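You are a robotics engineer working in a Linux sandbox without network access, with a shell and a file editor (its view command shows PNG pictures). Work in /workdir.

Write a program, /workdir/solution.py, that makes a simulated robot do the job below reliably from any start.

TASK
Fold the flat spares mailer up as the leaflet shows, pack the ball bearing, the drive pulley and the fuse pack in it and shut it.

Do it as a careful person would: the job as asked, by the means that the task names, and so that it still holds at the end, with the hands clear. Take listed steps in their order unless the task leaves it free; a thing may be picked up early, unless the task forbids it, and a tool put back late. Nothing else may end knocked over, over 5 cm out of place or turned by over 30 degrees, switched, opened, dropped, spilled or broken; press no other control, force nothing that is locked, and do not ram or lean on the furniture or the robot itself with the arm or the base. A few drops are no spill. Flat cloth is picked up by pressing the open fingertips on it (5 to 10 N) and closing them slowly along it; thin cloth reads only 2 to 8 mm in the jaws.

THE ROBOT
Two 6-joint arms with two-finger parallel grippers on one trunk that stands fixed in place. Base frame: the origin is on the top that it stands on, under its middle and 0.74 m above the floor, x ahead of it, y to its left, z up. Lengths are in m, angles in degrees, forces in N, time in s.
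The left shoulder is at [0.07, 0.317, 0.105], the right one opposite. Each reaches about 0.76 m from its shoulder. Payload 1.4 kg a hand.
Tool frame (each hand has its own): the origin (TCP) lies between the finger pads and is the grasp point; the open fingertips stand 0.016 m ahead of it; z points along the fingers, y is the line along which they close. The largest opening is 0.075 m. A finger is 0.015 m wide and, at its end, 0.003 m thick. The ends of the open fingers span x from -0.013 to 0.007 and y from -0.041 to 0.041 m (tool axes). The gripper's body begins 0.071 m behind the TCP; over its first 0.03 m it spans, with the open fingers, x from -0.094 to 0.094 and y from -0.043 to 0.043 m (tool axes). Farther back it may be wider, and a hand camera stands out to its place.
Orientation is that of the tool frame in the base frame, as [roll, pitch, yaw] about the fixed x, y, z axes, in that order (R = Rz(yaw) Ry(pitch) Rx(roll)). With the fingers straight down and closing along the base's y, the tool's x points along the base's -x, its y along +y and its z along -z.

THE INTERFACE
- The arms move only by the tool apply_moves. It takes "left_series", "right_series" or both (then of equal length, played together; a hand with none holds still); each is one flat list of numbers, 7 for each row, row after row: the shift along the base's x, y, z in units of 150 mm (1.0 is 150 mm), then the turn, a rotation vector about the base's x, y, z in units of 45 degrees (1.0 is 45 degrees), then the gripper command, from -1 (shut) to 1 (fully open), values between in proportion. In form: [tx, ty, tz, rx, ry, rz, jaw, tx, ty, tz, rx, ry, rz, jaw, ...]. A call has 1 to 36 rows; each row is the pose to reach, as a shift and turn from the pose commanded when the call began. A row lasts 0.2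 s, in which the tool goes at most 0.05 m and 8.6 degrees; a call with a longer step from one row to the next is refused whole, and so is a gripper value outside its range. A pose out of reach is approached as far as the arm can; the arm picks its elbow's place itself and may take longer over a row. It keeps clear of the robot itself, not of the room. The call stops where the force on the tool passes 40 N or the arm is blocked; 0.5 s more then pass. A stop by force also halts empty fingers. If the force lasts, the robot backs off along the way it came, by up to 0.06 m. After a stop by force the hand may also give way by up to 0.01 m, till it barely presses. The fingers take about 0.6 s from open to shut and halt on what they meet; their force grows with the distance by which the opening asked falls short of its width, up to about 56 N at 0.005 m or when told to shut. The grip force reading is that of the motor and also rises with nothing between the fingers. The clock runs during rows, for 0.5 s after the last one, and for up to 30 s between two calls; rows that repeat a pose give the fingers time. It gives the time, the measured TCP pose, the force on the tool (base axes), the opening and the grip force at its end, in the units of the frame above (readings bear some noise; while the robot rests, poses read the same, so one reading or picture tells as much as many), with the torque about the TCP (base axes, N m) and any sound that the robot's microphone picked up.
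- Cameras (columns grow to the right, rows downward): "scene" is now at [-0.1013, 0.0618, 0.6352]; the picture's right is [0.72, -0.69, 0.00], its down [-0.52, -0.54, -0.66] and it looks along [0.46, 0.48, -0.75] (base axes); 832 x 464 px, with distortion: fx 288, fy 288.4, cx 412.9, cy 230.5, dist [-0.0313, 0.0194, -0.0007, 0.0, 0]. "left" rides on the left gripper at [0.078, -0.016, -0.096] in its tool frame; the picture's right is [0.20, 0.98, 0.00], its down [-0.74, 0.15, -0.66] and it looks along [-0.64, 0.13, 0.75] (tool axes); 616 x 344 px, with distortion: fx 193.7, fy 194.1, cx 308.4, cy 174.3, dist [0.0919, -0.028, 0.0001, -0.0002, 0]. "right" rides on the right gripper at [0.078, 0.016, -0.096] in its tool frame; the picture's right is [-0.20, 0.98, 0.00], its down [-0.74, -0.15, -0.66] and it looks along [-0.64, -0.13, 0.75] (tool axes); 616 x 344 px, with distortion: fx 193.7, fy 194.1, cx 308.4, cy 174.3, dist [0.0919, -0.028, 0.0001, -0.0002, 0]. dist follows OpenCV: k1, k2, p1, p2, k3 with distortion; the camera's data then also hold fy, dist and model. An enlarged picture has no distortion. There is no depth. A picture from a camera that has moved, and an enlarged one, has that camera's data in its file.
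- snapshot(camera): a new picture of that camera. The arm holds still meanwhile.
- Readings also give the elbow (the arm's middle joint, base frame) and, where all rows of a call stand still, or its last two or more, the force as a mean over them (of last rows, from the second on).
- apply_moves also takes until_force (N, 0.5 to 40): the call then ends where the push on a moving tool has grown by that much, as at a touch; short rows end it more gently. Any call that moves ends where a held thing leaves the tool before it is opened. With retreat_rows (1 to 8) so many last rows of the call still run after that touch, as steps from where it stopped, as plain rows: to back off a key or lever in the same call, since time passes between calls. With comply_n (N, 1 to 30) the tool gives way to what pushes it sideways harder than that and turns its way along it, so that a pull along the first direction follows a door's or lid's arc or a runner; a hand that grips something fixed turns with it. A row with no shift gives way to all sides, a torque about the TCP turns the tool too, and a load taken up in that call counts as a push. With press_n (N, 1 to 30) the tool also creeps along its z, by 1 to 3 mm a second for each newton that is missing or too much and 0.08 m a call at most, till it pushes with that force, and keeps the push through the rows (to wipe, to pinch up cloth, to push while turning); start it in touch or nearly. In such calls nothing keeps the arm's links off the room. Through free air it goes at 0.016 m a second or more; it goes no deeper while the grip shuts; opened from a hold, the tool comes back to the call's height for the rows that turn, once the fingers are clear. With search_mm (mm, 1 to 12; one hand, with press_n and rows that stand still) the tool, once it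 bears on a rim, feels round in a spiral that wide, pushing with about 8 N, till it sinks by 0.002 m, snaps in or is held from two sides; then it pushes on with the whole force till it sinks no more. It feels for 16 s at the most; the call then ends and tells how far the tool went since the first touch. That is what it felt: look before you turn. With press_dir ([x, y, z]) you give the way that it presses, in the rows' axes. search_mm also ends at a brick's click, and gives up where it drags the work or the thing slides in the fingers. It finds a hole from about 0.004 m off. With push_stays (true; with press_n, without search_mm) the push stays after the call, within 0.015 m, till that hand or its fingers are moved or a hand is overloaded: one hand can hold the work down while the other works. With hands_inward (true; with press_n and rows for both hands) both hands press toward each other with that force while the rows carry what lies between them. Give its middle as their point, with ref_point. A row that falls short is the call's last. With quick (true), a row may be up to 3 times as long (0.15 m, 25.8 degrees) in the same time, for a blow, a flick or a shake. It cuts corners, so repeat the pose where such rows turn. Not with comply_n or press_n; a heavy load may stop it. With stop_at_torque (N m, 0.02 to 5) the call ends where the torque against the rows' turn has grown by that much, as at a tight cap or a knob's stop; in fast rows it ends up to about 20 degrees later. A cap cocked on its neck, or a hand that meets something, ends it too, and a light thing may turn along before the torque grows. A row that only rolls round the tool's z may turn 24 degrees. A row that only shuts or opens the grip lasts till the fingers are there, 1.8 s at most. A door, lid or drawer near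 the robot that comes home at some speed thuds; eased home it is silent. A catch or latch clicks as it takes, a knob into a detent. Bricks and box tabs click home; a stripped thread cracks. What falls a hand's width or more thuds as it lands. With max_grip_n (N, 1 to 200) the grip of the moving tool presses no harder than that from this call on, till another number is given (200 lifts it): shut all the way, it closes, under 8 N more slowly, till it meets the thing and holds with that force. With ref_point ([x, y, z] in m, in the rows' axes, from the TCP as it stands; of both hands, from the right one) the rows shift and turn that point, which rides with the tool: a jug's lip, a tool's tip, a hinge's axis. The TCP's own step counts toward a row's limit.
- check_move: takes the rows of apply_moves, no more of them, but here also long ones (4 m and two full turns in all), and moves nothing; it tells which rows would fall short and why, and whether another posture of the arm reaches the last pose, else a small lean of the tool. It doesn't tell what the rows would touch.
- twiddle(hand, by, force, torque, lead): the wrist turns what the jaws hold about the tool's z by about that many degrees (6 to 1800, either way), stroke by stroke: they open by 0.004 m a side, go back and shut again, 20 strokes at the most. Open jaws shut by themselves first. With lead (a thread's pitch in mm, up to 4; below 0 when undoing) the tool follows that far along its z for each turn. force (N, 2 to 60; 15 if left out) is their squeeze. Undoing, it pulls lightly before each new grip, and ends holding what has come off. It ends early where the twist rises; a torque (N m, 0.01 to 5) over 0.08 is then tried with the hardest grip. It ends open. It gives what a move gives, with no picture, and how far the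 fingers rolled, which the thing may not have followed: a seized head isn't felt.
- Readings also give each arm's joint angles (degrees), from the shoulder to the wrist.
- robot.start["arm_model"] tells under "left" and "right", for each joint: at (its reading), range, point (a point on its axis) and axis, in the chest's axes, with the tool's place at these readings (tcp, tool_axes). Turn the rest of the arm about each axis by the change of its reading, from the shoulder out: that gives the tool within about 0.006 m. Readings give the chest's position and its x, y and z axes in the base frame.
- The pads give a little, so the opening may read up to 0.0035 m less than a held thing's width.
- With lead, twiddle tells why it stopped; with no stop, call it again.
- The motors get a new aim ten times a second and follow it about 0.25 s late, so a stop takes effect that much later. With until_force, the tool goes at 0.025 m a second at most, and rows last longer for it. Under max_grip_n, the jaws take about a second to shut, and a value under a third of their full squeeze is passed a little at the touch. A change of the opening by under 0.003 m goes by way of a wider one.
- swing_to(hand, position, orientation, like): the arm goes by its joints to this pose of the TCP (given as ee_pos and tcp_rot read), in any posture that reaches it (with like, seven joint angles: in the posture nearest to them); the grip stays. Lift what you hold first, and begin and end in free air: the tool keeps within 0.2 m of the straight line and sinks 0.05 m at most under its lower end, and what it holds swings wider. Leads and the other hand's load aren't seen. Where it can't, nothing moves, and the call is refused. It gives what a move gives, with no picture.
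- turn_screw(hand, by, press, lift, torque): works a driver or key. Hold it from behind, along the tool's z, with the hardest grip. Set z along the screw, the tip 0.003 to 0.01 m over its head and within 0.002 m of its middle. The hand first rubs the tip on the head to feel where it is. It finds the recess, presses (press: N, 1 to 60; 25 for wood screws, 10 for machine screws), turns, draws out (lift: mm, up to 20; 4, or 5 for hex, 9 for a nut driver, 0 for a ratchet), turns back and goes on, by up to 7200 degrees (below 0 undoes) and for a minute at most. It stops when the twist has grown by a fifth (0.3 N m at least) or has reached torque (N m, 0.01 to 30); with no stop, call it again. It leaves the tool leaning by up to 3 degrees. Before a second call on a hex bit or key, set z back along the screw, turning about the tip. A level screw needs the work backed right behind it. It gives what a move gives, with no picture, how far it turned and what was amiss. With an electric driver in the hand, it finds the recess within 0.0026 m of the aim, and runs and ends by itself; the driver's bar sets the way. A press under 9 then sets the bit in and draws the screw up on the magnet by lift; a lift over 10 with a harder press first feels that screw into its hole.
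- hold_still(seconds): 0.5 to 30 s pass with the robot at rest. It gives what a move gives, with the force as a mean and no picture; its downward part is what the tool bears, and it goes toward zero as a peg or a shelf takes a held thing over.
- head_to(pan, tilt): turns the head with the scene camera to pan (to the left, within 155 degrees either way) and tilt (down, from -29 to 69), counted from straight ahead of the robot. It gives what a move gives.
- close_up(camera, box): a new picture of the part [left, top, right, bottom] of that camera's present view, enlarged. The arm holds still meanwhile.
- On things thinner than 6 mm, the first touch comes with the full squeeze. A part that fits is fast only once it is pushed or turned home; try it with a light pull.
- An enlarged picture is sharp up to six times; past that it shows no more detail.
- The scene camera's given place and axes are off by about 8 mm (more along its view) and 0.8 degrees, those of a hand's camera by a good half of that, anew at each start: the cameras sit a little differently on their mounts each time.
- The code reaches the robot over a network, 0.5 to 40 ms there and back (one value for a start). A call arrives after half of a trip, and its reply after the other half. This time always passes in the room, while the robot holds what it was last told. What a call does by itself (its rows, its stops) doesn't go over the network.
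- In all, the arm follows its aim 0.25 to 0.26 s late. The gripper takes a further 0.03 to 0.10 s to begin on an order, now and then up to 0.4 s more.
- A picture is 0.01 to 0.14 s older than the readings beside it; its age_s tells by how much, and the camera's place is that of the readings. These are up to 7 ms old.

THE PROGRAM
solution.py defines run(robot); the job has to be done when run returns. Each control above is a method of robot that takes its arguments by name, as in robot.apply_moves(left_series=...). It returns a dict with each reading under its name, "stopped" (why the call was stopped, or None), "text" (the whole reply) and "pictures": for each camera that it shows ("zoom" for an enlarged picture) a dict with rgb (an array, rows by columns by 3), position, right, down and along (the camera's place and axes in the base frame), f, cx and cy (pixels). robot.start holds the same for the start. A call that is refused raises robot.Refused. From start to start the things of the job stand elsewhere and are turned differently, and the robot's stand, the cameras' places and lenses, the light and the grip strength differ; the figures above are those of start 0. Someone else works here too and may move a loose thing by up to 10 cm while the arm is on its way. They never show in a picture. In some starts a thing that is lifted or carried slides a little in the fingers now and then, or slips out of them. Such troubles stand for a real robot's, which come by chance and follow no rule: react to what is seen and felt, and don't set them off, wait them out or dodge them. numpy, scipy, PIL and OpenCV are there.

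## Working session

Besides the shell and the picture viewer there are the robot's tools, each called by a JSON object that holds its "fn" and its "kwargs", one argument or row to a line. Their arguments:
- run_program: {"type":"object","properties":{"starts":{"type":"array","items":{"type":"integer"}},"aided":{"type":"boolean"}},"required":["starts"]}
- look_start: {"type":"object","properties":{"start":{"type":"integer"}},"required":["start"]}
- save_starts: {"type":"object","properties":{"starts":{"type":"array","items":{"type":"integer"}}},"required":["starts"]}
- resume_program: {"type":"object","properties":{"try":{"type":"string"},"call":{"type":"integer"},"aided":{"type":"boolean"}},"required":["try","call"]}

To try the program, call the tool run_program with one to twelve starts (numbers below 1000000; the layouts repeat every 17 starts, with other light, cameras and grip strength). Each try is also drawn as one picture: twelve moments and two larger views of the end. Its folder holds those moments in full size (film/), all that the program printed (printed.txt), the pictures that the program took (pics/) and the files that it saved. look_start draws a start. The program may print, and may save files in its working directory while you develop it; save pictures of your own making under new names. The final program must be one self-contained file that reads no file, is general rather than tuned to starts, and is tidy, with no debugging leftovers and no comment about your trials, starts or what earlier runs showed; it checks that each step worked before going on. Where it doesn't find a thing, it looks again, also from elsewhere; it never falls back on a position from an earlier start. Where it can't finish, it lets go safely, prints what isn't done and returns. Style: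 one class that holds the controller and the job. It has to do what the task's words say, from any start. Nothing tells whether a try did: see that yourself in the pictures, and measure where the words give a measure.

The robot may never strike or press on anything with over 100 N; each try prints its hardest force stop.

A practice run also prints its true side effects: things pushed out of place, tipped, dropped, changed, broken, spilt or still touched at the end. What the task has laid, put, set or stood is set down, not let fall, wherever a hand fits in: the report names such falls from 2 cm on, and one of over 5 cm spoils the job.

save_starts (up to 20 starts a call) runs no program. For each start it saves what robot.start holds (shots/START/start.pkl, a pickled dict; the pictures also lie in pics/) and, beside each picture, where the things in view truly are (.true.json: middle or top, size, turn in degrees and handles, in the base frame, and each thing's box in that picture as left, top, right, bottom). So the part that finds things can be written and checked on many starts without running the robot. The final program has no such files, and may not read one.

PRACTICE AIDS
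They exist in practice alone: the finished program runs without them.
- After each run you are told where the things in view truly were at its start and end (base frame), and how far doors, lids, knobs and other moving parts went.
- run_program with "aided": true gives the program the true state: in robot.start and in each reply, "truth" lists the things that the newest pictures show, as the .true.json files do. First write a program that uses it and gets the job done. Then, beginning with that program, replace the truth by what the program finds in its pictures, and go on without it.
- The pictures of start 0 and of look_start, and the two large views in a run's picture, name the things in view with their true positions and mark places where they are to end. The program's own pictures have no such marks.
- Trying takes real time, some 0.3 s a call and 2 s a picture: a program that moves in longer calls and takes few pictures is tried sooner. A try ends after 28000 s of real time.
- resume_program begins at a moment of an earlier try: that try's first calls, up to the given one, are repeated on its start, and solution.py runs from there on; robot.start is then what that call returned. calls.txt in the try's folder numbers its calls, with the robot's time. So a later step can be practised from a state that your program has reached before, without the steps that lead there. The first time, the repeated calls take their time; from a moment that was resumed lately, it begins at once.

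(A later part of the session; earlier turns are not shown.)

{"fn": "resume_program", "kwargs": {
  "try": "027_start4",
  "call": 133,
  "aided": true
}}

```text
start 4: the program ran to its end; ended at 426 s after 18 calls; force stops 0; side effects: none; picture: runs/028_start4/film.png
truly, at the start (base frame, m): flat spares mailer middle [0.258, 0.089, 0.002], turned -12.0 degrees; ball bearing middle [0.223, 0.487, 0.009], turned 112.0 degrees; flat spares mailer inside top [0.258, 0.09, 0.003], turned -12.0 degrees; drive pulley middle [0.384, -0.153, 0.009], turned -179.0 degrees; fuse pack middle [0.193, 0.609, 0.009], turned 1.0 degrees; flat spares mailer right lid wing middle [0.398, 0.248, 0.002], turned to 0.0 degrees (shut 90.0, open 0.0); flat spares mailer lid flap middle [0.312, 0.348, 0.002], turned to 0.0 degrees (shut 90.0, open 0.0); flat spares mailer lid middle [0.295, 0.266, 0.002], turned to -0.0 degrees (shut 90.0, open 0.0); flat spares mailer right back ear middle [0.39, 0.156, 0.002], turned to 0.0 degrees (shut 90.0, open 0.0); flat spares mailer back wall middle [0.277, 0.18, 0.002], turned to -0.0 degrees (shut 90.0, open 0.0); flat spares mailer left lid wing middle [0.193, 0.29, 0.002], turned to 0.0 degrees (shut 90.0, open 0.0); flat spares mailer right side middle [0.371, 0.065, 0.002], turned to 0.0 degrees (shut 90.0, open 0.0); flat spares mailer left back ear middle [0.164, 0.203, 0.002], turned to 0.0 degrees (shut 90.0, open 0.0); flat spares mailer right front ear middle [0.352, -0.028, 0.002], turned to -0.0 degrees (shut 90.0, open 0.0); flat spares mailer inner wall middle [0.228, -0.056, 0.002], turned to 0.0 degrees (shut 90.0, open 0.0); flat spares mailer left side middle [0.145, 0.112, 0.002], turned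 to 0.0 degrees (shut 90.0, open 0.0)
truly, at the end (base frame, m): flat spares mailer middle [0.261, 0.042, 0.002], turned -87.0 degrees; ball bearing middle [0.223, 0.487, 0.009], turned 112.0 degrees; flat spares mailer inside top [0.263, 0.043, 0.003], turned -87.0 degrees; drive pulley middle [0.391, -0.168, 0.009], turned -171.0 degrees; flat spares mailer left side middle [0.256, 0.158, 0.002], turned to 0.2 degrees (shut 90.0, open 0.0); flat spares mailer left back ear middle [0.348, 0.162, 0.002], turned to 0.3 degrees (shut 90.0, open 0.0); flat spares mailer left front ear middle [0.161, 0.153, 0.002], turned to 0.1 degrees (shut 90.0, open 0.0); flat spares mailer left lid wing middle [0.44, 0.156, 0.002], turned to 0.3 degrees (shut 90.0, open 0.0); flat spares mailer right side middle [0.266, -0.053, 0.025], turned to 79.7 degrees (shut 90.0, open 0.0); flat spares mailer right front ear middle [0.171, -0.058, 0.025], turned to -1.3 degrees (shut 90.0, open 0.0); flat spares mailer right back ear middle [0.359, -0.049, 0.025], turned to -1.3 degrees (shut 90.0, open 0.0); flat spares mailer back wall middle [0.355, 0.047, 0.002], turned to 0.1 degrees (shut 90.0, open 0.0); flat spares mailer front wall middle [0.168, 0.038, 0.002], turned to 0.0 degrees (shut 90.0, open 0.0); flat spares mailer wall top middle [0.141, 0.037, 0.002], turned to -0.1 degrees (shut 90.0, open 0.0); flat spares mailer lid middle [0.443, 0.051, 0.002], turned to -0.1 degrees (shut 90.0, open 0.0); flat spares mailer inner wall middle [0.114, 0.035, 0.002], turned to 0.1 degrees (shut 90.0, open 0.0)
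truly, parts that move: flat spares mailer right lid wing turns from 90 (shut) to 0 (open) degrees: 0 at the start, 0 to 0.2 on the way, 0.1 at the end; flat spares mailer lid flap turns from 90 (shut) to 0 (open) degrees: 0 at the start, 0 to 0 on the way, 0 at the end; flat spares mailer lid turns from 90 (shut) to 0 (open) degrees: -0 at the start, -0.1 to -0 on the way, -0.1 at the end; flat spares mailer right back ear turns from 90 (shut) to 0 (open) degrees: 0 at the start, -2.7 to 0.2 on the way, -1.3 at the end; flat spares mailer back wall turns from 90 (shut) to 0 (open) degrees: -0 at the start, -0 to 0.1 on the way, 0.1 at the end; flat spares mailer left lid wing turns from 90 (shut) to 0 (open) degrees: 0 at the start, 0 to 0.3 on the way, 0.3 at the end; flat spares mailer right side turns from 90 (shut) to 0 (open) degrees: 0 at the start, 0 to 136.5 on the way, 79.7 at the end; flat spares mailer left back ear turns from 90 (shut) to 0 (open) degrees: 0 at the start, 0 to 0.3 on the way, 0.3 at the end
[134] 135 r:[65.3 -3.8 30.9] F[3 0 5] o75 | 262,42,2,-87,0 rs=133
[137] 135.3 [-0.1, -3.46, 5.45] | 262,42,2,-87,0 rbe=-2 rfe=-2 rs=135
[138] back 79.5 | 262,42,2,-87,0 rs=80
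[139] 135 r:[66. -3.8 31.2] F[3 1 5] o75 | 262,42,2,-87,0 rs=132
[142] 135.1 [-0.56, -2.81, 4.96] | 262,42,2,-87,0 rs=135
[143] back 79.5 | 262,42,2,-87,0 rs=80
[144] 135 r:[66.3 -4.1 31.1] F[3 1 4] o75 | 262,42,2,-87,0 rs=131
[147] 135.3 [-0.42, -2.32, 4.55] | 262,43,2,-87,0 rs=135
[148] back 79.7 | 262,43,2,-87,0 rs=80
[149] 79.7 | 261,43,2,-87,0
[151] | 261,42,2,-87,0
[151] end t= 426.3 | 261,42,2,-87,0
```

```bash
cd /workdir && ls && wc -l src/* dev/*.py
```

```text
dev
pics
runs
shots
solution.py
src
start0
view
  298 src/a_head.py
  258 src/b_ctrl.py
   79 src/c_blank.py
   35 dev/cal1.py
   16 dev/cal2.py
   42 dev/cal3.py
   13 dev/cal4.py
   18 dev/cam.py
   14 dev/e1.py
   14 dev/e2.py
   22 dev/e3.py
   16 dev/e4.py
   10 dev/e5.py
   14 dev/e6.py
   13 dev/env.py
   27 dev/fit.py
   14 dev/fr.py
   49 dev/hook.py
  165 dev/lib.py
   10 dev/mk.py
   11 dev/o.py
   13 dev/sheet.py
   11 dev/t.py
   19 dev/t1.py
   11 dev/x.py
 1192 total
```

```bash
cd /workdir && cat src/a_head.py src/b_ctrl.py
```

```text
"""Folds the spares mailer, packs the three parts and shuts it.

Lengths are in mm, angles in degrees, forces in N. The box frame has its origin
on the bench under the middle of the base panel, x to the mailer's right and
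y toward the lid. A hand's pose is that of the point between its fingertips.
"""
from itertools import zip_longest

import cv2
import numpy as np
from scipy.ndimage import map_coordinates
from scipy.optimize import least_squares
from scipy.spatial.transform import Rotation


def vec(*values):
    return np.array(values, float)


HANDS = ('left', 'right')
SIDE = {'left': -1, 'right': 1}
ARM_BASE = {'left': vec(60, 300, 105), 'right': vec(60, -300, 105)}
JOINT_MIN = vec(-148, -88, 2, -88, -88, -118)
JOINT_MAX = vec(148, 118, 175, 88, 88, 118)
JOINT_STIFFNESS = vec(80, 80, 80, 10, 10, 10) * 1e3      # N mm / rad
JOINT_FRICTION = vec(0.4, 1.1, 1.0, 0.75, 0.7, 0.7)      # lag behind the command
JOINT_PLAY = vec(0.21, 0.03, 0.02, 0.07, 0.12, 0.05)
LINK_FLEX = 0.08                                        # give beyond the motors, as a share of theirs
FLANGE_TO_TOOL = np.array([[0, 0, 1.], [0, 1, 0], [-1, 0, 0]])
WRIST_TO_TIP = vec(182.3, 0, -44)
LINKS = [(2, (20, 0, 0)), (1, (0, 0, 264)), (1, (245, 0, 60)), (1, (74, 0, 0)), (2, (0, 0, 0)), (0, WRIST_TO_TIP)]
HAND_WEIGHT, HAND_CENTRE = vec(0, 0, -10), vec(-44, 0, -110)
TCP_TO_TIP = vec(0, 0, 16)
OPEN = 75.0
# Spread of an arm's errors: joint zeros, base shift and tilt, camera shift and tilt.
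ERROR_SPREAD = vec(2, 2, 2, 4, 3, 3, 12, 12, 12, 1, 1, 1, 4, 4, 4, .5, .5, .5)

CARD = 3.2
HALF_OUTLINE = [(33, -168.4), (34.6, -171.2), (66, -171.2), (67.6, -168.4), (86.2, -168.4),
                (86.2, -124.7), (128, -124.7), (138.1, -105.5), (138.1, -66), (139.7, -66),
                (139.7, 66), (138.1, 66), (138.1, 100.3), (128, 119.6), (95.3, 119.6),
                (94.5, 123.9), (103, 129.3), (112, 140.5), (127.2, 166.3), (127.2, 222.3),
                (87.8, 237.7), (87.5, 245.2), (82.4, 245.2), (70.5, 285)]
OUTLINE = np.array([(x, y, CARD) for x, y in HALF_OUTLINE]
                   + [(-x, y, CARD) for x, y in HALF_OUTLINE[::-1]])
CUTOUTS = [np.array([(side * x, y, CARD) for x, y in ((x0, y0), (x0, y1), (x1, y1), (x1, y0))][::side])
           for x0, x1, y0, y1 in ((32, 69, -65.2, -60.9), (93.2, 95.3, -117, -69), (91.6, 95.3, 69, 117))
           for side in (1, -1)]
BLANK_MIDDLE = vec(0, 57, 0)
WORK_SPOT = vec(245, 40, -90)       # x, y, yaw: both hands reach it and the head sees into the box
HEAD_POSE = dict(pan=10.0, tilt=58.0)
# x, y, z in the box frame, then turn, lean and heading of the lean
CALIBRATION_POSES = [(120, 0, 70, 50, 15, 60), (100, -50, 70, -15, 10, 60), (120, -20, 80, 0, 35, 90),
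                     (150, 50, 70, 25, 50, 90), (140, 60, 120, 60, 40, 80), (130, 110, 100, 90, 20, 45),
                     (120, 170, 90, 120, 25, 70), (120, 50, 50, 125, 15, 80)]


class Failed(Exception):
    """A step of the job could not be done."""


# ---------------------------------------------------------------- geometry

def norm(v):
    return np.linalg.norm(v, axis=-1)


def unit(v):
    return v / (norm(v)[..., None] + 1e-12)


def wrap(angle):
    return (angle + 180) % 360 - 180


def heading(v):
    return np.degrees(np.arctan2(v[1], v[0]))


def rot(x=0.0, y=0.0, z=0.0):
    """Rotation matrix of a rotation vector."""
    return cv2.Rodrigues(np.radians(vec(x, y, z)))[0]


def rotvec(matrix):
    return np.degrees(Rotation.from_matrix(matrix[:3, :3]).as_rotvec())


def frame(origin=(0, 0, 0), axes=np.eye(3)):
    pose = np.eye(4)
    pose[:3, :3], pose[:3, 3] = axes, origin
    return pose


def nudge(six):
    return frame(six[:3], rot(*six[3:6]))


def flat_frame(place):
    return frame((place[0], place[1], 0), rot(z=place[2]))


def apply(pose, points):
    return np.asarray(points, float) @ pose[:3, :3].T + pose[:3, 3]


def between(a, b):
    """The nudge that takes pose a to pose b."""
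    step = np.linalg.inv(a) @ b
    return np.append(step[:3, 3], rotvec(step))


def pointing(turn=0.0, lean=0.0, toward=0.0):
    """Tool axes: fingers down and turned about the vertical, then leant to point toward a heading."""
    return rot(z=toward) @ rot(y=-lean) @ rot(z=turn - toward) @ np.diag([-1.0, 1, -1])


def along_polygon(corners, step):
    """Points spread along a closed polygon, with the polygon's direction at each."""
    points, directions = [], []
    for a, b in zip(corners, np.roll(corners, -1, 0)):
        count = int(norm(b - a) / step)
        points += [a + (b - a) * (i + 0.5) / count for i in range(count)]
        directions += [unit(b - a)] * count
    return np.array(points), np.array(directions)


def arm_chain(hand, q):
    """A point on each joint's axis, the axes, and the nominal fingertip pose at joint angles q."""
    point, axes, pivots, spindles = ARM_BASE[hand], np.eye(3), [], []
    for angle, (spindle, link) in zip(q - (0, 0, 90, 0, 0, 0), LINKS):
        pivots.append(point)
        spindles.append(axes[:, spindle])
        axes = axes @ rot(*angle * np.eye(3)[spindle])
        point = point + axes @ link
    return np.array(pivots), np.array(spindles), frame(point, axes @ FLANGE_TO_TOOL)


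def forward(hand, q):
    return arm_chain(hand, q)[2]


def inverse(hand, pose):
    """Nominal joint angles of a fingertip pose; out of reach, the elbow comes out below its range."""
    axes = pose[:3, :3] @ FLANGE_TO_TOOL.T
    wrist = pose[:3, 3] - axes @ WRIST_TO_TIP - ARM_BASE[hand]
    m = rot(z=-heading(wrist)) @ axes
    pitch = np.arctan2(-m[2, 0], m[0, 0])
    out, up = norm(wrist[:2]) - 20 - 74 * np.cos(pitch), wrist[2] + 74 * np.sin(pitch)
    a, b, d = 264, np.hypot(245, 60), np.hypot(out, up)
    shoulder = np.arctan2(out, up) - np.arccos(np.clip((a * a + d * d - b * b) / (2 * a * d), -1, 1))
    elbow = np.pi - np.arccos(np.clip((a * a + b * b - d * d) / (2 * a * b), -1, 1)) + np.arctan2(60, 245)
    if d > a + b - 3:
        elbow = 0.0
    return np.append(heading(wrist), np.degrees([
        shoulder, elbow, pitch - shoulder - elbow + np.pi / 2,
        np.arcsin(np.clip(m[1, 0], -1, 1)), np.arctan2(-m[1, 2], m[1, 1])]))


def joint_margin(q):
    return min((q - JOINT_MIN).min(), (JOINT_MAX - q).min())


def deflection(hand, q, force, at):
    """How far the motors give under a force at the tool point `at`."""
    pivots, spindles, pose = arm_chain(hand, q)
    return np.degrees(np.cross(spindles, apply(pose, at) - pivots) @ force / JOINT_STIFFNESS)


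def sag(hand, q):
    """How far the links bend, unseen by the motors, under the hand's weight."""
    return LINK_FLEX * deflection(hand, q, HAND_WEIGHT, HAND_CENTRE)


def base_shift(hand, errors):
    return frame(ARM_BASE[hand]) @ nudge(errors[6:12]) @ frame(-ARM_BASE[hand])


def arm_pose(hand, q, errors, play=0.0):
    """Fingertip pose of an arm with these errors; `play` tells which way each motor bears."""
    return base_shift(hand, errors) @ forward(hand, q + errors[:6] + sag(hand, q) - JOINT_PLAY * play)


# ---------------------------------------------------------------- pictures

def project(view, points, pose=None):
    """Pixels of points in a view; those behind the camera land far outside the picture."""
    local = apply(np.linalg.inv(view['pose'] if pose is None else pose), points)
    xy = local[..., :2] / np.maximum(local[..., 2:], 1e-3)
    r2 = np.minimum((xy ** 2).sum(-1, keepdims=True), 3.2)
    return view['centre'] + view['focal'] * xy * (1 + view['dist'][0] * r2 + view['dist'][1] * r2 ** 2)


def in_picture(view, pixels, border=4):
    return ((pixels > border) & (pixels < vec(*view['rgb'].shape[1::-1]) - 1 - border)).all(-1)


def sample(image, pixels):
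    return map_coordinates(image, [pixels[..., 1], pixels[..., 0]], order=1, mode='nearest')


def edge_normals(view, points, directions, pose=None):
    """Pixels of edge points and their normals, outward for an anticlockwise outline seen from above."""
    pixels = project(view, points, pose)
    tangents = unit(project(view, points + directions, pose) - pixels)
    return pixels, tangents[:, ::-1] * (-1, 1)


def steepest_drop(image, pixels, normals, reach):
    """Where the image falls most along each normal, and by how much."""
    offsets = np.arange(-reach - 2, reach + 2.01, 0.25)
    values = sample(image, pixels[:, None] + offsets[:, None] * normals[:, None])
    drops = values[:, :-8] - values[:, 8:]
    return pixels + offsets[4:-4][drops.argmax(1), None] * normals, drops.max(1)


def fit_outline(view, camera_in_box, spread, reaches):
    """Fits the flat blank's outline over the unknowns of camera_in_box(unknowns).

    Gives the unknowns, their covariance and the number of outline points that match.
    """
    points, directions = map(np.vstack, zip(*[along_polygon(cut, 4) for cut in [OUTLINE, *CUTOUTS]]))
    brown = cv2.GaussianBlur(view['rgb'][..., 0] - view['rgb'][..., 2], (0, 0), 0.8)
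    grey = view['rgb'].mean(-1)
    x = np.zeros(len(spread))
    for reach in reaches:
        pixels, normals = edge_normals(view, points, directions, camera_in_box(x))
        edges, drops = steepest_drop(brown, pixels, normals, reach)
        good = (drops > 12) & in_picture(view, pixels)
        good &= sample(grey, edges + 5 * normals) > 0.5 * sample(grey, edges - 4 * normals)
        spacing = norm(project(view, points + directions, camera_in_box(x)) - pixels)
        normals *= np.sqrt(spacing.clip(0, 1))[:, None]

        def misfit(x):
            gaps = (project(view, points[good], camera_in_box(x)) - edges[good]) * normals[good]
            return np.append(gaps.sum(1), 0.3 * x / spread)

        fit = least_squares(misfit, x, loss='cauchy', f_scale=reach / 6, x_scale=spread, max_nfev=15)
        x = fit.x
    covariance = np.linalg.inv(3 * fit.jac.T @ fit.jac + np.diag(spread ** -2.0))
    return x, covariance, int((abs(fit.fun[:-len(x)]) < 0.8).sum())


MAP_STEP = 4.0
MAP_GRID = np.stack(np.meshgrid(np.arange(-200, 760, MAP_STEP), np.arange(-860, 860, MAP_STEP)), -1)


def to_map(points):
    return np.round((np.asarray(points)[..., :2] - MAP_GRID[0, 0]) / MAP_STEP).astype(np.int32)


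def plan_view(view, grid, height):
    """The picture laid onto a level grid of points, black where it doesn't reach."""
    pixels = project(view, np.dstack([grid, np.full(grid.shape[:2], height)])).astype(np.float32)
    return cv2.remap(view['rgb'], pixels.clip(-9, 9999), None, cv2.INTER_LINEAR)


def search_blank(view):
    """Rough place of the flat blank: where its outline best parts brown from not brown."""
    plan = plan_view(view, MAP_GRID, CARD)
    seen = plan.sum(-1) > 0
    brown = np.log((plan[..., :2].min(-1) + 20) / (plan[..., 2] + 20))
    brown = np.where(seen, brown - np.percentile(brown[seen], 25), 0.1).clip(0, 0.35).astype(np.float32)
    best = (-np.inf, None)
    for yaw in range(-180, 180, 4):
        corners = ((OUTLINE - BLANK_MIDDLE) @ rot(z=yaw).T)[:, :2] / MAP_STEP + 70
        shape = cv2.fillPoly(np.zeros((141, 141), np.float32), [np.round(corners).astype(np.int32)], 1)
        score = cv2.filter2D(brown, -1, 1.03 * shape - cv2.GaussianBlur(shape, (0, 0), 3),
                             borderType=cv2.BORDER_REPLICATE)
        if score.max() > best[0]:
            middle = MAP_GRID.reshape(-1, 2)[score.argmax()]
            best = (score.max(), vec(*(middle - (rot(z=yaw) @ BLANK_MIDDLE)[:2]), yaw))
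    return best[1]


def find_fingertips(view, mount, opening):
    """Tool points and pixels of the two fingertips' corners in a hand camera's picture."""
    light = cv2.GaussianBlur(view['rgb'].max(-1), (0, 0), 0.7)
    found = []
    for side in (-1, 1):
        corner = vec(5, side * (opening / 2 + 1), 0)
        tip, root = project(view, [corner, corner + (-6, 6 * side, -42)], mount)
        way, length = unit(tip - root), norm(tip - root)
        across = way[::-1] * (-1, 1)
        u, v = np.meshgrid(np.linspace(-0.5, 0.5, 201) * length, np.linspace(0, 1.5, 301) * length)
        pixels = root + u[..., None] * across + v[..., None] * way
        patch = sample(light, pixels)
        dark, bright = np.percentile(patch[:60], 15), np.median(patch[200:])
        _, labels = cv2.connectedComponents((patch < (dark + bright) / 2).astype(np.uint8))
        if bright < 1.6 * dark or not labels[0].any():
            continue
        rows, columns = np.nonzero(labels == np.bincount(labels[0])[1:].argmax() + 1)
        end = rows > rows.max() - 8
        if 100 < rows.max() < 295 and np.ptp(columns[end]) < 30:
            found.append((corner, pixels[rows.max(), int(round(columns[end].mean()))]))
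    return found


class MailerJob:
    """The robot's controller and the job."""

    def __init__(self, robot):
        self.robot = robot
        self.reading = robot.start
        self.errors = {hand: np.zeros(len(ERROR_SPREAD)) for hand in HANDS}
        self.sightings = {hand: [] for hand in HANDS}
        self.fingertips = {hand: [] for hand in HANDS}
        self.lag = {hand: np.array([-JOINT_FRICTION, JOINT_FRICTION]) for hand in HANDS}
        self.jaw = {hand: OPEN for hand in HANDS}
        self.point = {hand: np.zeros(3) for hand in HANDS}
        self.command, self.aim, self.way, self.force, self.mount = {}, {}, {}, {}, {}
        self.adopt_reading()
        self.head_error = np.zeros(6)
        self.overview = None
        self.place = None

    # ------------------------------------------------------------ arms

    def call(self, control, **arguments):
        reply = getattr(self.robot, control)(**arguments)
        if 'left_ee_pos' in reply:
            self.reading = reply
        return reply

    def read_pose(self, hand):
        """Fingertip pose as the motors tell it."""
        axes = Rotation.from_euler('xyz', self.reading[hand + '_tcp_rot'], degrees=True).as_matrix()
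        return frame(1e3 * vec(*self.reading[hand + '_ee_pos']) + axes @ TCP_TO_TIP, axes)

    def joints(self, hand):
        return inverse(hand, self.read_pose(hand))

    def opening(self, hand):
        return 1e3 * self.reading[hand + '_opening']

    def play(self, hand):
        return np.tanh(5 * (self.command[hand] - self.joints(hand)))

    def adopt_reading(self):
        """Takes the arms' present posture as their command, as the robot does at a stop."""
        for hand in HANDS:
            self.command[hand] = self.aim[hand] = self.joints(hand)
            self.way[hand], self.force[hand] = np.zeros(6), np.zeros(3)
        self.adrift = set(HANDS)

    def tip(self, hand):
        """Where the hand's working point is."""
        q = self.joints(hand) - LINK_FLEX * self.bend(hand)
        return apply(arm_pose(hand, q, self.errors[hand], self.play(hand)), self.point[hand])

    def bend(self, hand):
        return deflection(hand, self.aim[hand], self.force[hand], self.point[hand])

    def target(self, hand):
        """Pose that the hand's working point is meant to have."""
        return arm_pose(hand, self.aim[hand], self.errors[hand]) @ frame(self.point[hand])

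    def solve(self, hand, position, axes, point=(0, 0, 0)):
        """Joint readings at which a point of the tool truly has this pose."""
        errors = self.errors[hand]
        q = inverse(hand, np.linalg.inv(base_shift(hand, errors)) @ frame(position - axes @ point, axes))
        return q - errors[:6] - sag(hand, q - errors[:6])

    def leg(self, hand, to=None, axes=None, jaw=None, force=None, point=None, speed=60, swing=False, rows=1):
        """One leg of a path: the rows it needs, and its joints, jaw and force at a share of the way.

        `point` is the tool point that goes to `to` and pushes with `force`; it stays in use afterwards.
        A swing goes by the joints and eases in and out; other legs are straight.
        """
        if point is not None:
            self.point[hand] = vec(*point)
        start, q0, jaw0, force0 = self.target(hand), self.aim[hand], self.jaw[hand], self.force[hand]
        to = start[:3, 3] if to is None else to
        axes = start[:3, :3] if axes is None else axes
        jaw = jaw0 if jaw is None else jaw
        force = force0 if force is None else vec(*force)
        shift, turn = to - start[:3, 3], rotvec(axes @ start[:3, :3].T)
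        q1 = self.solve(hand, to, axes, self.point[hand])
        if joint_margin(q1) < min(0, joint_margin(q0)):
            raise Failed(f'the {hand} hand cannot reach {np.round(to)}')
        need = [rows, abs(jaw - jaw0) / 25, norm((force - force0) * (1, 1, 0.4)) / 2.5]
        if swing:
            need += [1 + norm(shift) / 30, 1 + norm(turn) / 5.3, 1 + abs(q1 - q0).max() / 6]
        else:
            need += [norm(shift) / (0.2 * speed), norm(turn) / 6]

        def at(share):
            if swing:
                q = q0 + (q1 - q0) * share ** 2 * (3 - 2 * share)
            else:
                q = self.solve(hand, start[:3, 3] + share * shift, rot(*share * turn) @ start[:3, :3],
                               self.point[hand])
            return q, jaw0 + share * (jaw - jaw0), force0 + share * (force - force0)

        return int(np.ceil(max(need))), at

    def lead(self, hand):
        """Joint command that brings the soft, rubbing joints to their aim with the wanted push."""
        way, (below, above) = self.way[hand], self.lag[hand]
        friction = (above + below) / 2 + way * ((above - below) / 2 + JOINT_PLAY)
        return self.aim[hand] + friction + (1 + LINK_FLEX) * self.bend(hand)

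    def move(self, **paths):
        """Moves the hands along their paths (a leg, or a list of legs), leg by leg together."""
        paths = {hand: [path] if isinstance(path, dict) else path for hand, path in paths.items()}
        rows = {hand: [] for hand in paths}
        for legs in zip_longest(*paths.values(), fillvalue={}):
            plans = {hand: self.leg(hand, **leg) for hand, leg in zip(paths, legs)}
            count = max(need for need, _ in plans.values())
            for hand, (_, at) in plans.items():
                for i in range(count):
                    q, self.jaw[hand], self.force[hand] = at((i + 1) / count)
                    self.way[hand] = (self.way[hand] + (q - self.aim[hand]) / 0.12).clip(-1, 1)
                    self.aim[hand] = q
                    rows[hand].append((self.lead(hand), self.jaw[hand]))
        self.send(rows)

    def go(self, hand, *path, **leg):
        self.move(**{hand: list(path) or leg})

    def send(self, rows):
        """Plays rows of joint commands and jaw openings, splitting those that are too long."""
        def tcp(hand, q):
            return forward(hand, q.clip(JOINT_MIN + 0.2, JOINT_MAX - 0.2)) @ frame(-TCP_TO_TIP)

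        fine, last = [], {hand: self.command[hand] for hand in rows}
        for row in zip(*rows.values()):
            steps = [between(tcp(hand, last[hand]), tcp(hand, q)) for hand, (q, _) in zip(rows, row)]
            parts = 1 + int(max(max(norm(step[:3]) / 48, norm(step[3:]) / 8.3) for step in steps))
            fine += [{hand: (last[hand] + (q - last[hand]) * (i + 1) / parts, jaw)
                      for hand, (q, jaw) in zip(rows, row)} for i in range(parts)]
            last = {hand: q for hand, (q, _) in zip(rows, row)}
        for first in range(0, len(fine), 36):
            series = {}
            for hand in rows:
                origin, numbers = tcp(hand, self.command[hand]), []
                for row in fine[first:first + 36]:
                    self.command[hand], jaw = row[hand]
                    pose = tcp(hand, self.command[hand])
                    numbers += [*(pose - origin)[:3, 3] / 150, *rotvec(pose[:3, :3] @ origin[:3, :3].T) / 45,
                                np.clip(2 * jaw / OPEN - 1, -1, 1)]
                series[hand + '_series'] = [float(number) for number in numbers]
            reply = self.call('apply_moves', **series)
            if reply['stopped'] or 'out of reach' in reply['text']:
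                self.adopt_reading()
                raise Failed(reply['stopped'] or 'a hand fell short of its path')

    def settle(self, *hands, within=0.8):
        """Trims hands in free air onto their aim, learning how far each joint lags."""
        for _ in range(3):
            rows = {}
            for hand in hands:
                q = self.joints(hand)
                miss = self.aim[hand] + JOINT_PLAY * self.way[hand] - q
                for joint in np.nonzero(abs(self.way[hand]) == 1)[0]:
                    side = int(self.way[hand][joint] > 0)
                    self.lag[hand][side, joint] += np.clip(miss[joint], -0.5, 0.5)
                if norm(self.tip(hand) - self.target(hand)[:3, 3]) > within:
                    self.way[hand] = np.where(abs(miss) > 0.1, np.sign(miss), self.way[hand])
                    rows[hand] = [(self.lead(hand), self.jaw[hand])] * 2
            if not rows:
                return
            self.send(rows)

    def rest(self, *hands):
        """Lifts the hands and takes them out of the head camera's way."""
        paths = {}
        for hand in hands or HANDS:
            x, y, z = self.target(hand)[:3, 3]
            paths[hand] = [dict(force=(0, 0, 0)), dict(to=vec(x, y, max(z, 70)), speed=150),
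                           dict(to=ARM_BASE[hand] + (185, 0, 0), axes=pointing(), point=(0, 0, 0), swing=True)]
        self.move(**paths)
        for hand in sorted(self.adrift & set(paths)):
            self.anchor(hand)

    def anchor(self, hand):
        """Rows count from the robot's own command; an absolute move makes that known again."""
        tcp = forward(hand, self.command[hand]) @ frame(-TCP_TO_TIP)
        self.call('swing_to', hand=hand, position=(tcp[:3, 3] / 1e3).tolist(),
                  orientation=Rotation.from_matrix(tcp[:3, :3]).as_euler('xyz', degrees=True).tolist())
        self.adrift.discard(hand)

    # ------------------------------------------------------------ cameras

    def look(self, camera, box=None):
        """A new picture, with the camera's pose as well as it is known."""
        if box is None:
            picture = self.call('snapshot', camera=camera)['pictures'][camera]
        else:
            picture = self.call('close_up', camera=camera, box=[int(edge) for edge in box])['pictures']['zoom']
        axes = Rotation.from_matrix(np.array([picture[key] for key in ('right', 'down', 'along')]).T)
        told = frame(1e3 * vec(*picture['position']), axes.as_matrix())
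        if camera == 'scene':
            pose = told @ nudge(self.head_error)
        else:
            self.mount[camera] = np.linalg.inv(self.read_pose(camera)) @ told
            pose = self.camera_pose(camera, self.joints(camera), self.play(camera), self.errors[camera])
        return dict(rgb=np.asarray(picture['rgb'], np.float32), told=told, pose=pose,
                    focal=vec(picture['f'], picture.get('fy', picture['f'])),
                    centre=vec(picture['cx'], picture['cy']), dist=picture.get('dist', (0, 0)))

    def camera_pose(self, hand, q, play, errors):
        return arm_pose(hand, q, errors, play) @ self.mount[hand] @ nudge(errors[12:18])

    def look_at(self, points):
        """An enlarged picture of these points from the head."""
        pixels = project(self.overview, points)
        size = vec(*self.overview['rgb'].shape[1::-1])
        half = size / 2 * np.clip(((np.ptp(pixels, axis=0) + 24) / size).max(), 1 / 6, 0.99)
        middle = np.clip((pixels.min(0) + pixels.max(0)) / 2, half, size - 1 - half)
        return self.look('scene', [*(middle - half), *(middle + half)])

    def locate_blank(self):
        """Finds the flat blank from the head, and the head camera's error with it."""
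        self.overview = self.look('scene')
        rough = search_blank(self.overview)
        view = self.look_at(apply(flat_frame(rough), OUTLINE))
        x, _, matches = fit_outline(
            view, lambda x: np.linalg.inv(flat_frame(rough + x[6:])) @ view['told'] @ nudge(x),
            vec(6, 6, 10, 0.6, 0.6, 0.6, 30, 30, 6), (24, 16, 10, 6, 4, 3))
        if matches < 100:
            return False
        self.head_error, self.place = x[:6], rough + x[6:]
        self.overview['pose'] = self.overview['told'] @ nudge(self.head_error)
        return True

    def sight_blank(self, hand):
        """Measures the hand camera's pose on the flat blank and refits the arm's errors."""
        view = self.look(hand)
        if self.opening(hand) > 70:
            self.fingertips[hand] += [({**view, 'rgb': None}, *tip)
                                      for tip in find_fingertips(view, self.mount[hand], self.opening(hand))]
        guess = np.linalg.inv(flat_frame(self.place)) @ view['pose']
        fits = [fit_outline(view, lambda x: guess @ nudge(x), vec(20, 20, 20, 6, 6, 6), reaches)
                for reaches in ((36, 24, 16, 10, 6, 4, 3), (10, 6, 4, 3))]
        x, covariance, matches = max(fits, key=lambda fit: fit[2])
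        self.note('sight', hand, x, matches)  # DEV
        if matches < 80:
            return False
        weight = np.linalg.cholesky(np.linalg.inv(covariance + np.diag(vec(0.7, 0.7, 0.7, 0.2, 0.2, 0.2) ** 2))).T
        self.sightings[hand].append((self.joints(hand), self.play(hand), view['pose'] @ nudge(x), weight))
        self.fit_arm(hand)
        return True

    def fit_arm(self, hand):
        def misfit(errors):
            mount = self.mount[hand] @ nudge(errors[12:18])
            return np.concatenate(
                [weight @ between(seen, self.camera_pose(hand, q, play, errors))
                 for q, play, seen, weight in self.sightings[hand]]
                + [project(view, corner, mount) - pixel for view, corner, pixel in self.fingertips[hand]]
                + [errors / ERROR_SPREAD])

        self.errors[hand] = least_squares(misfit, self.errors[hand], loss='soft_l1', f_scale=2,
                                          x_scale=ERROR_SPREAD, max_nfev=12).x
```

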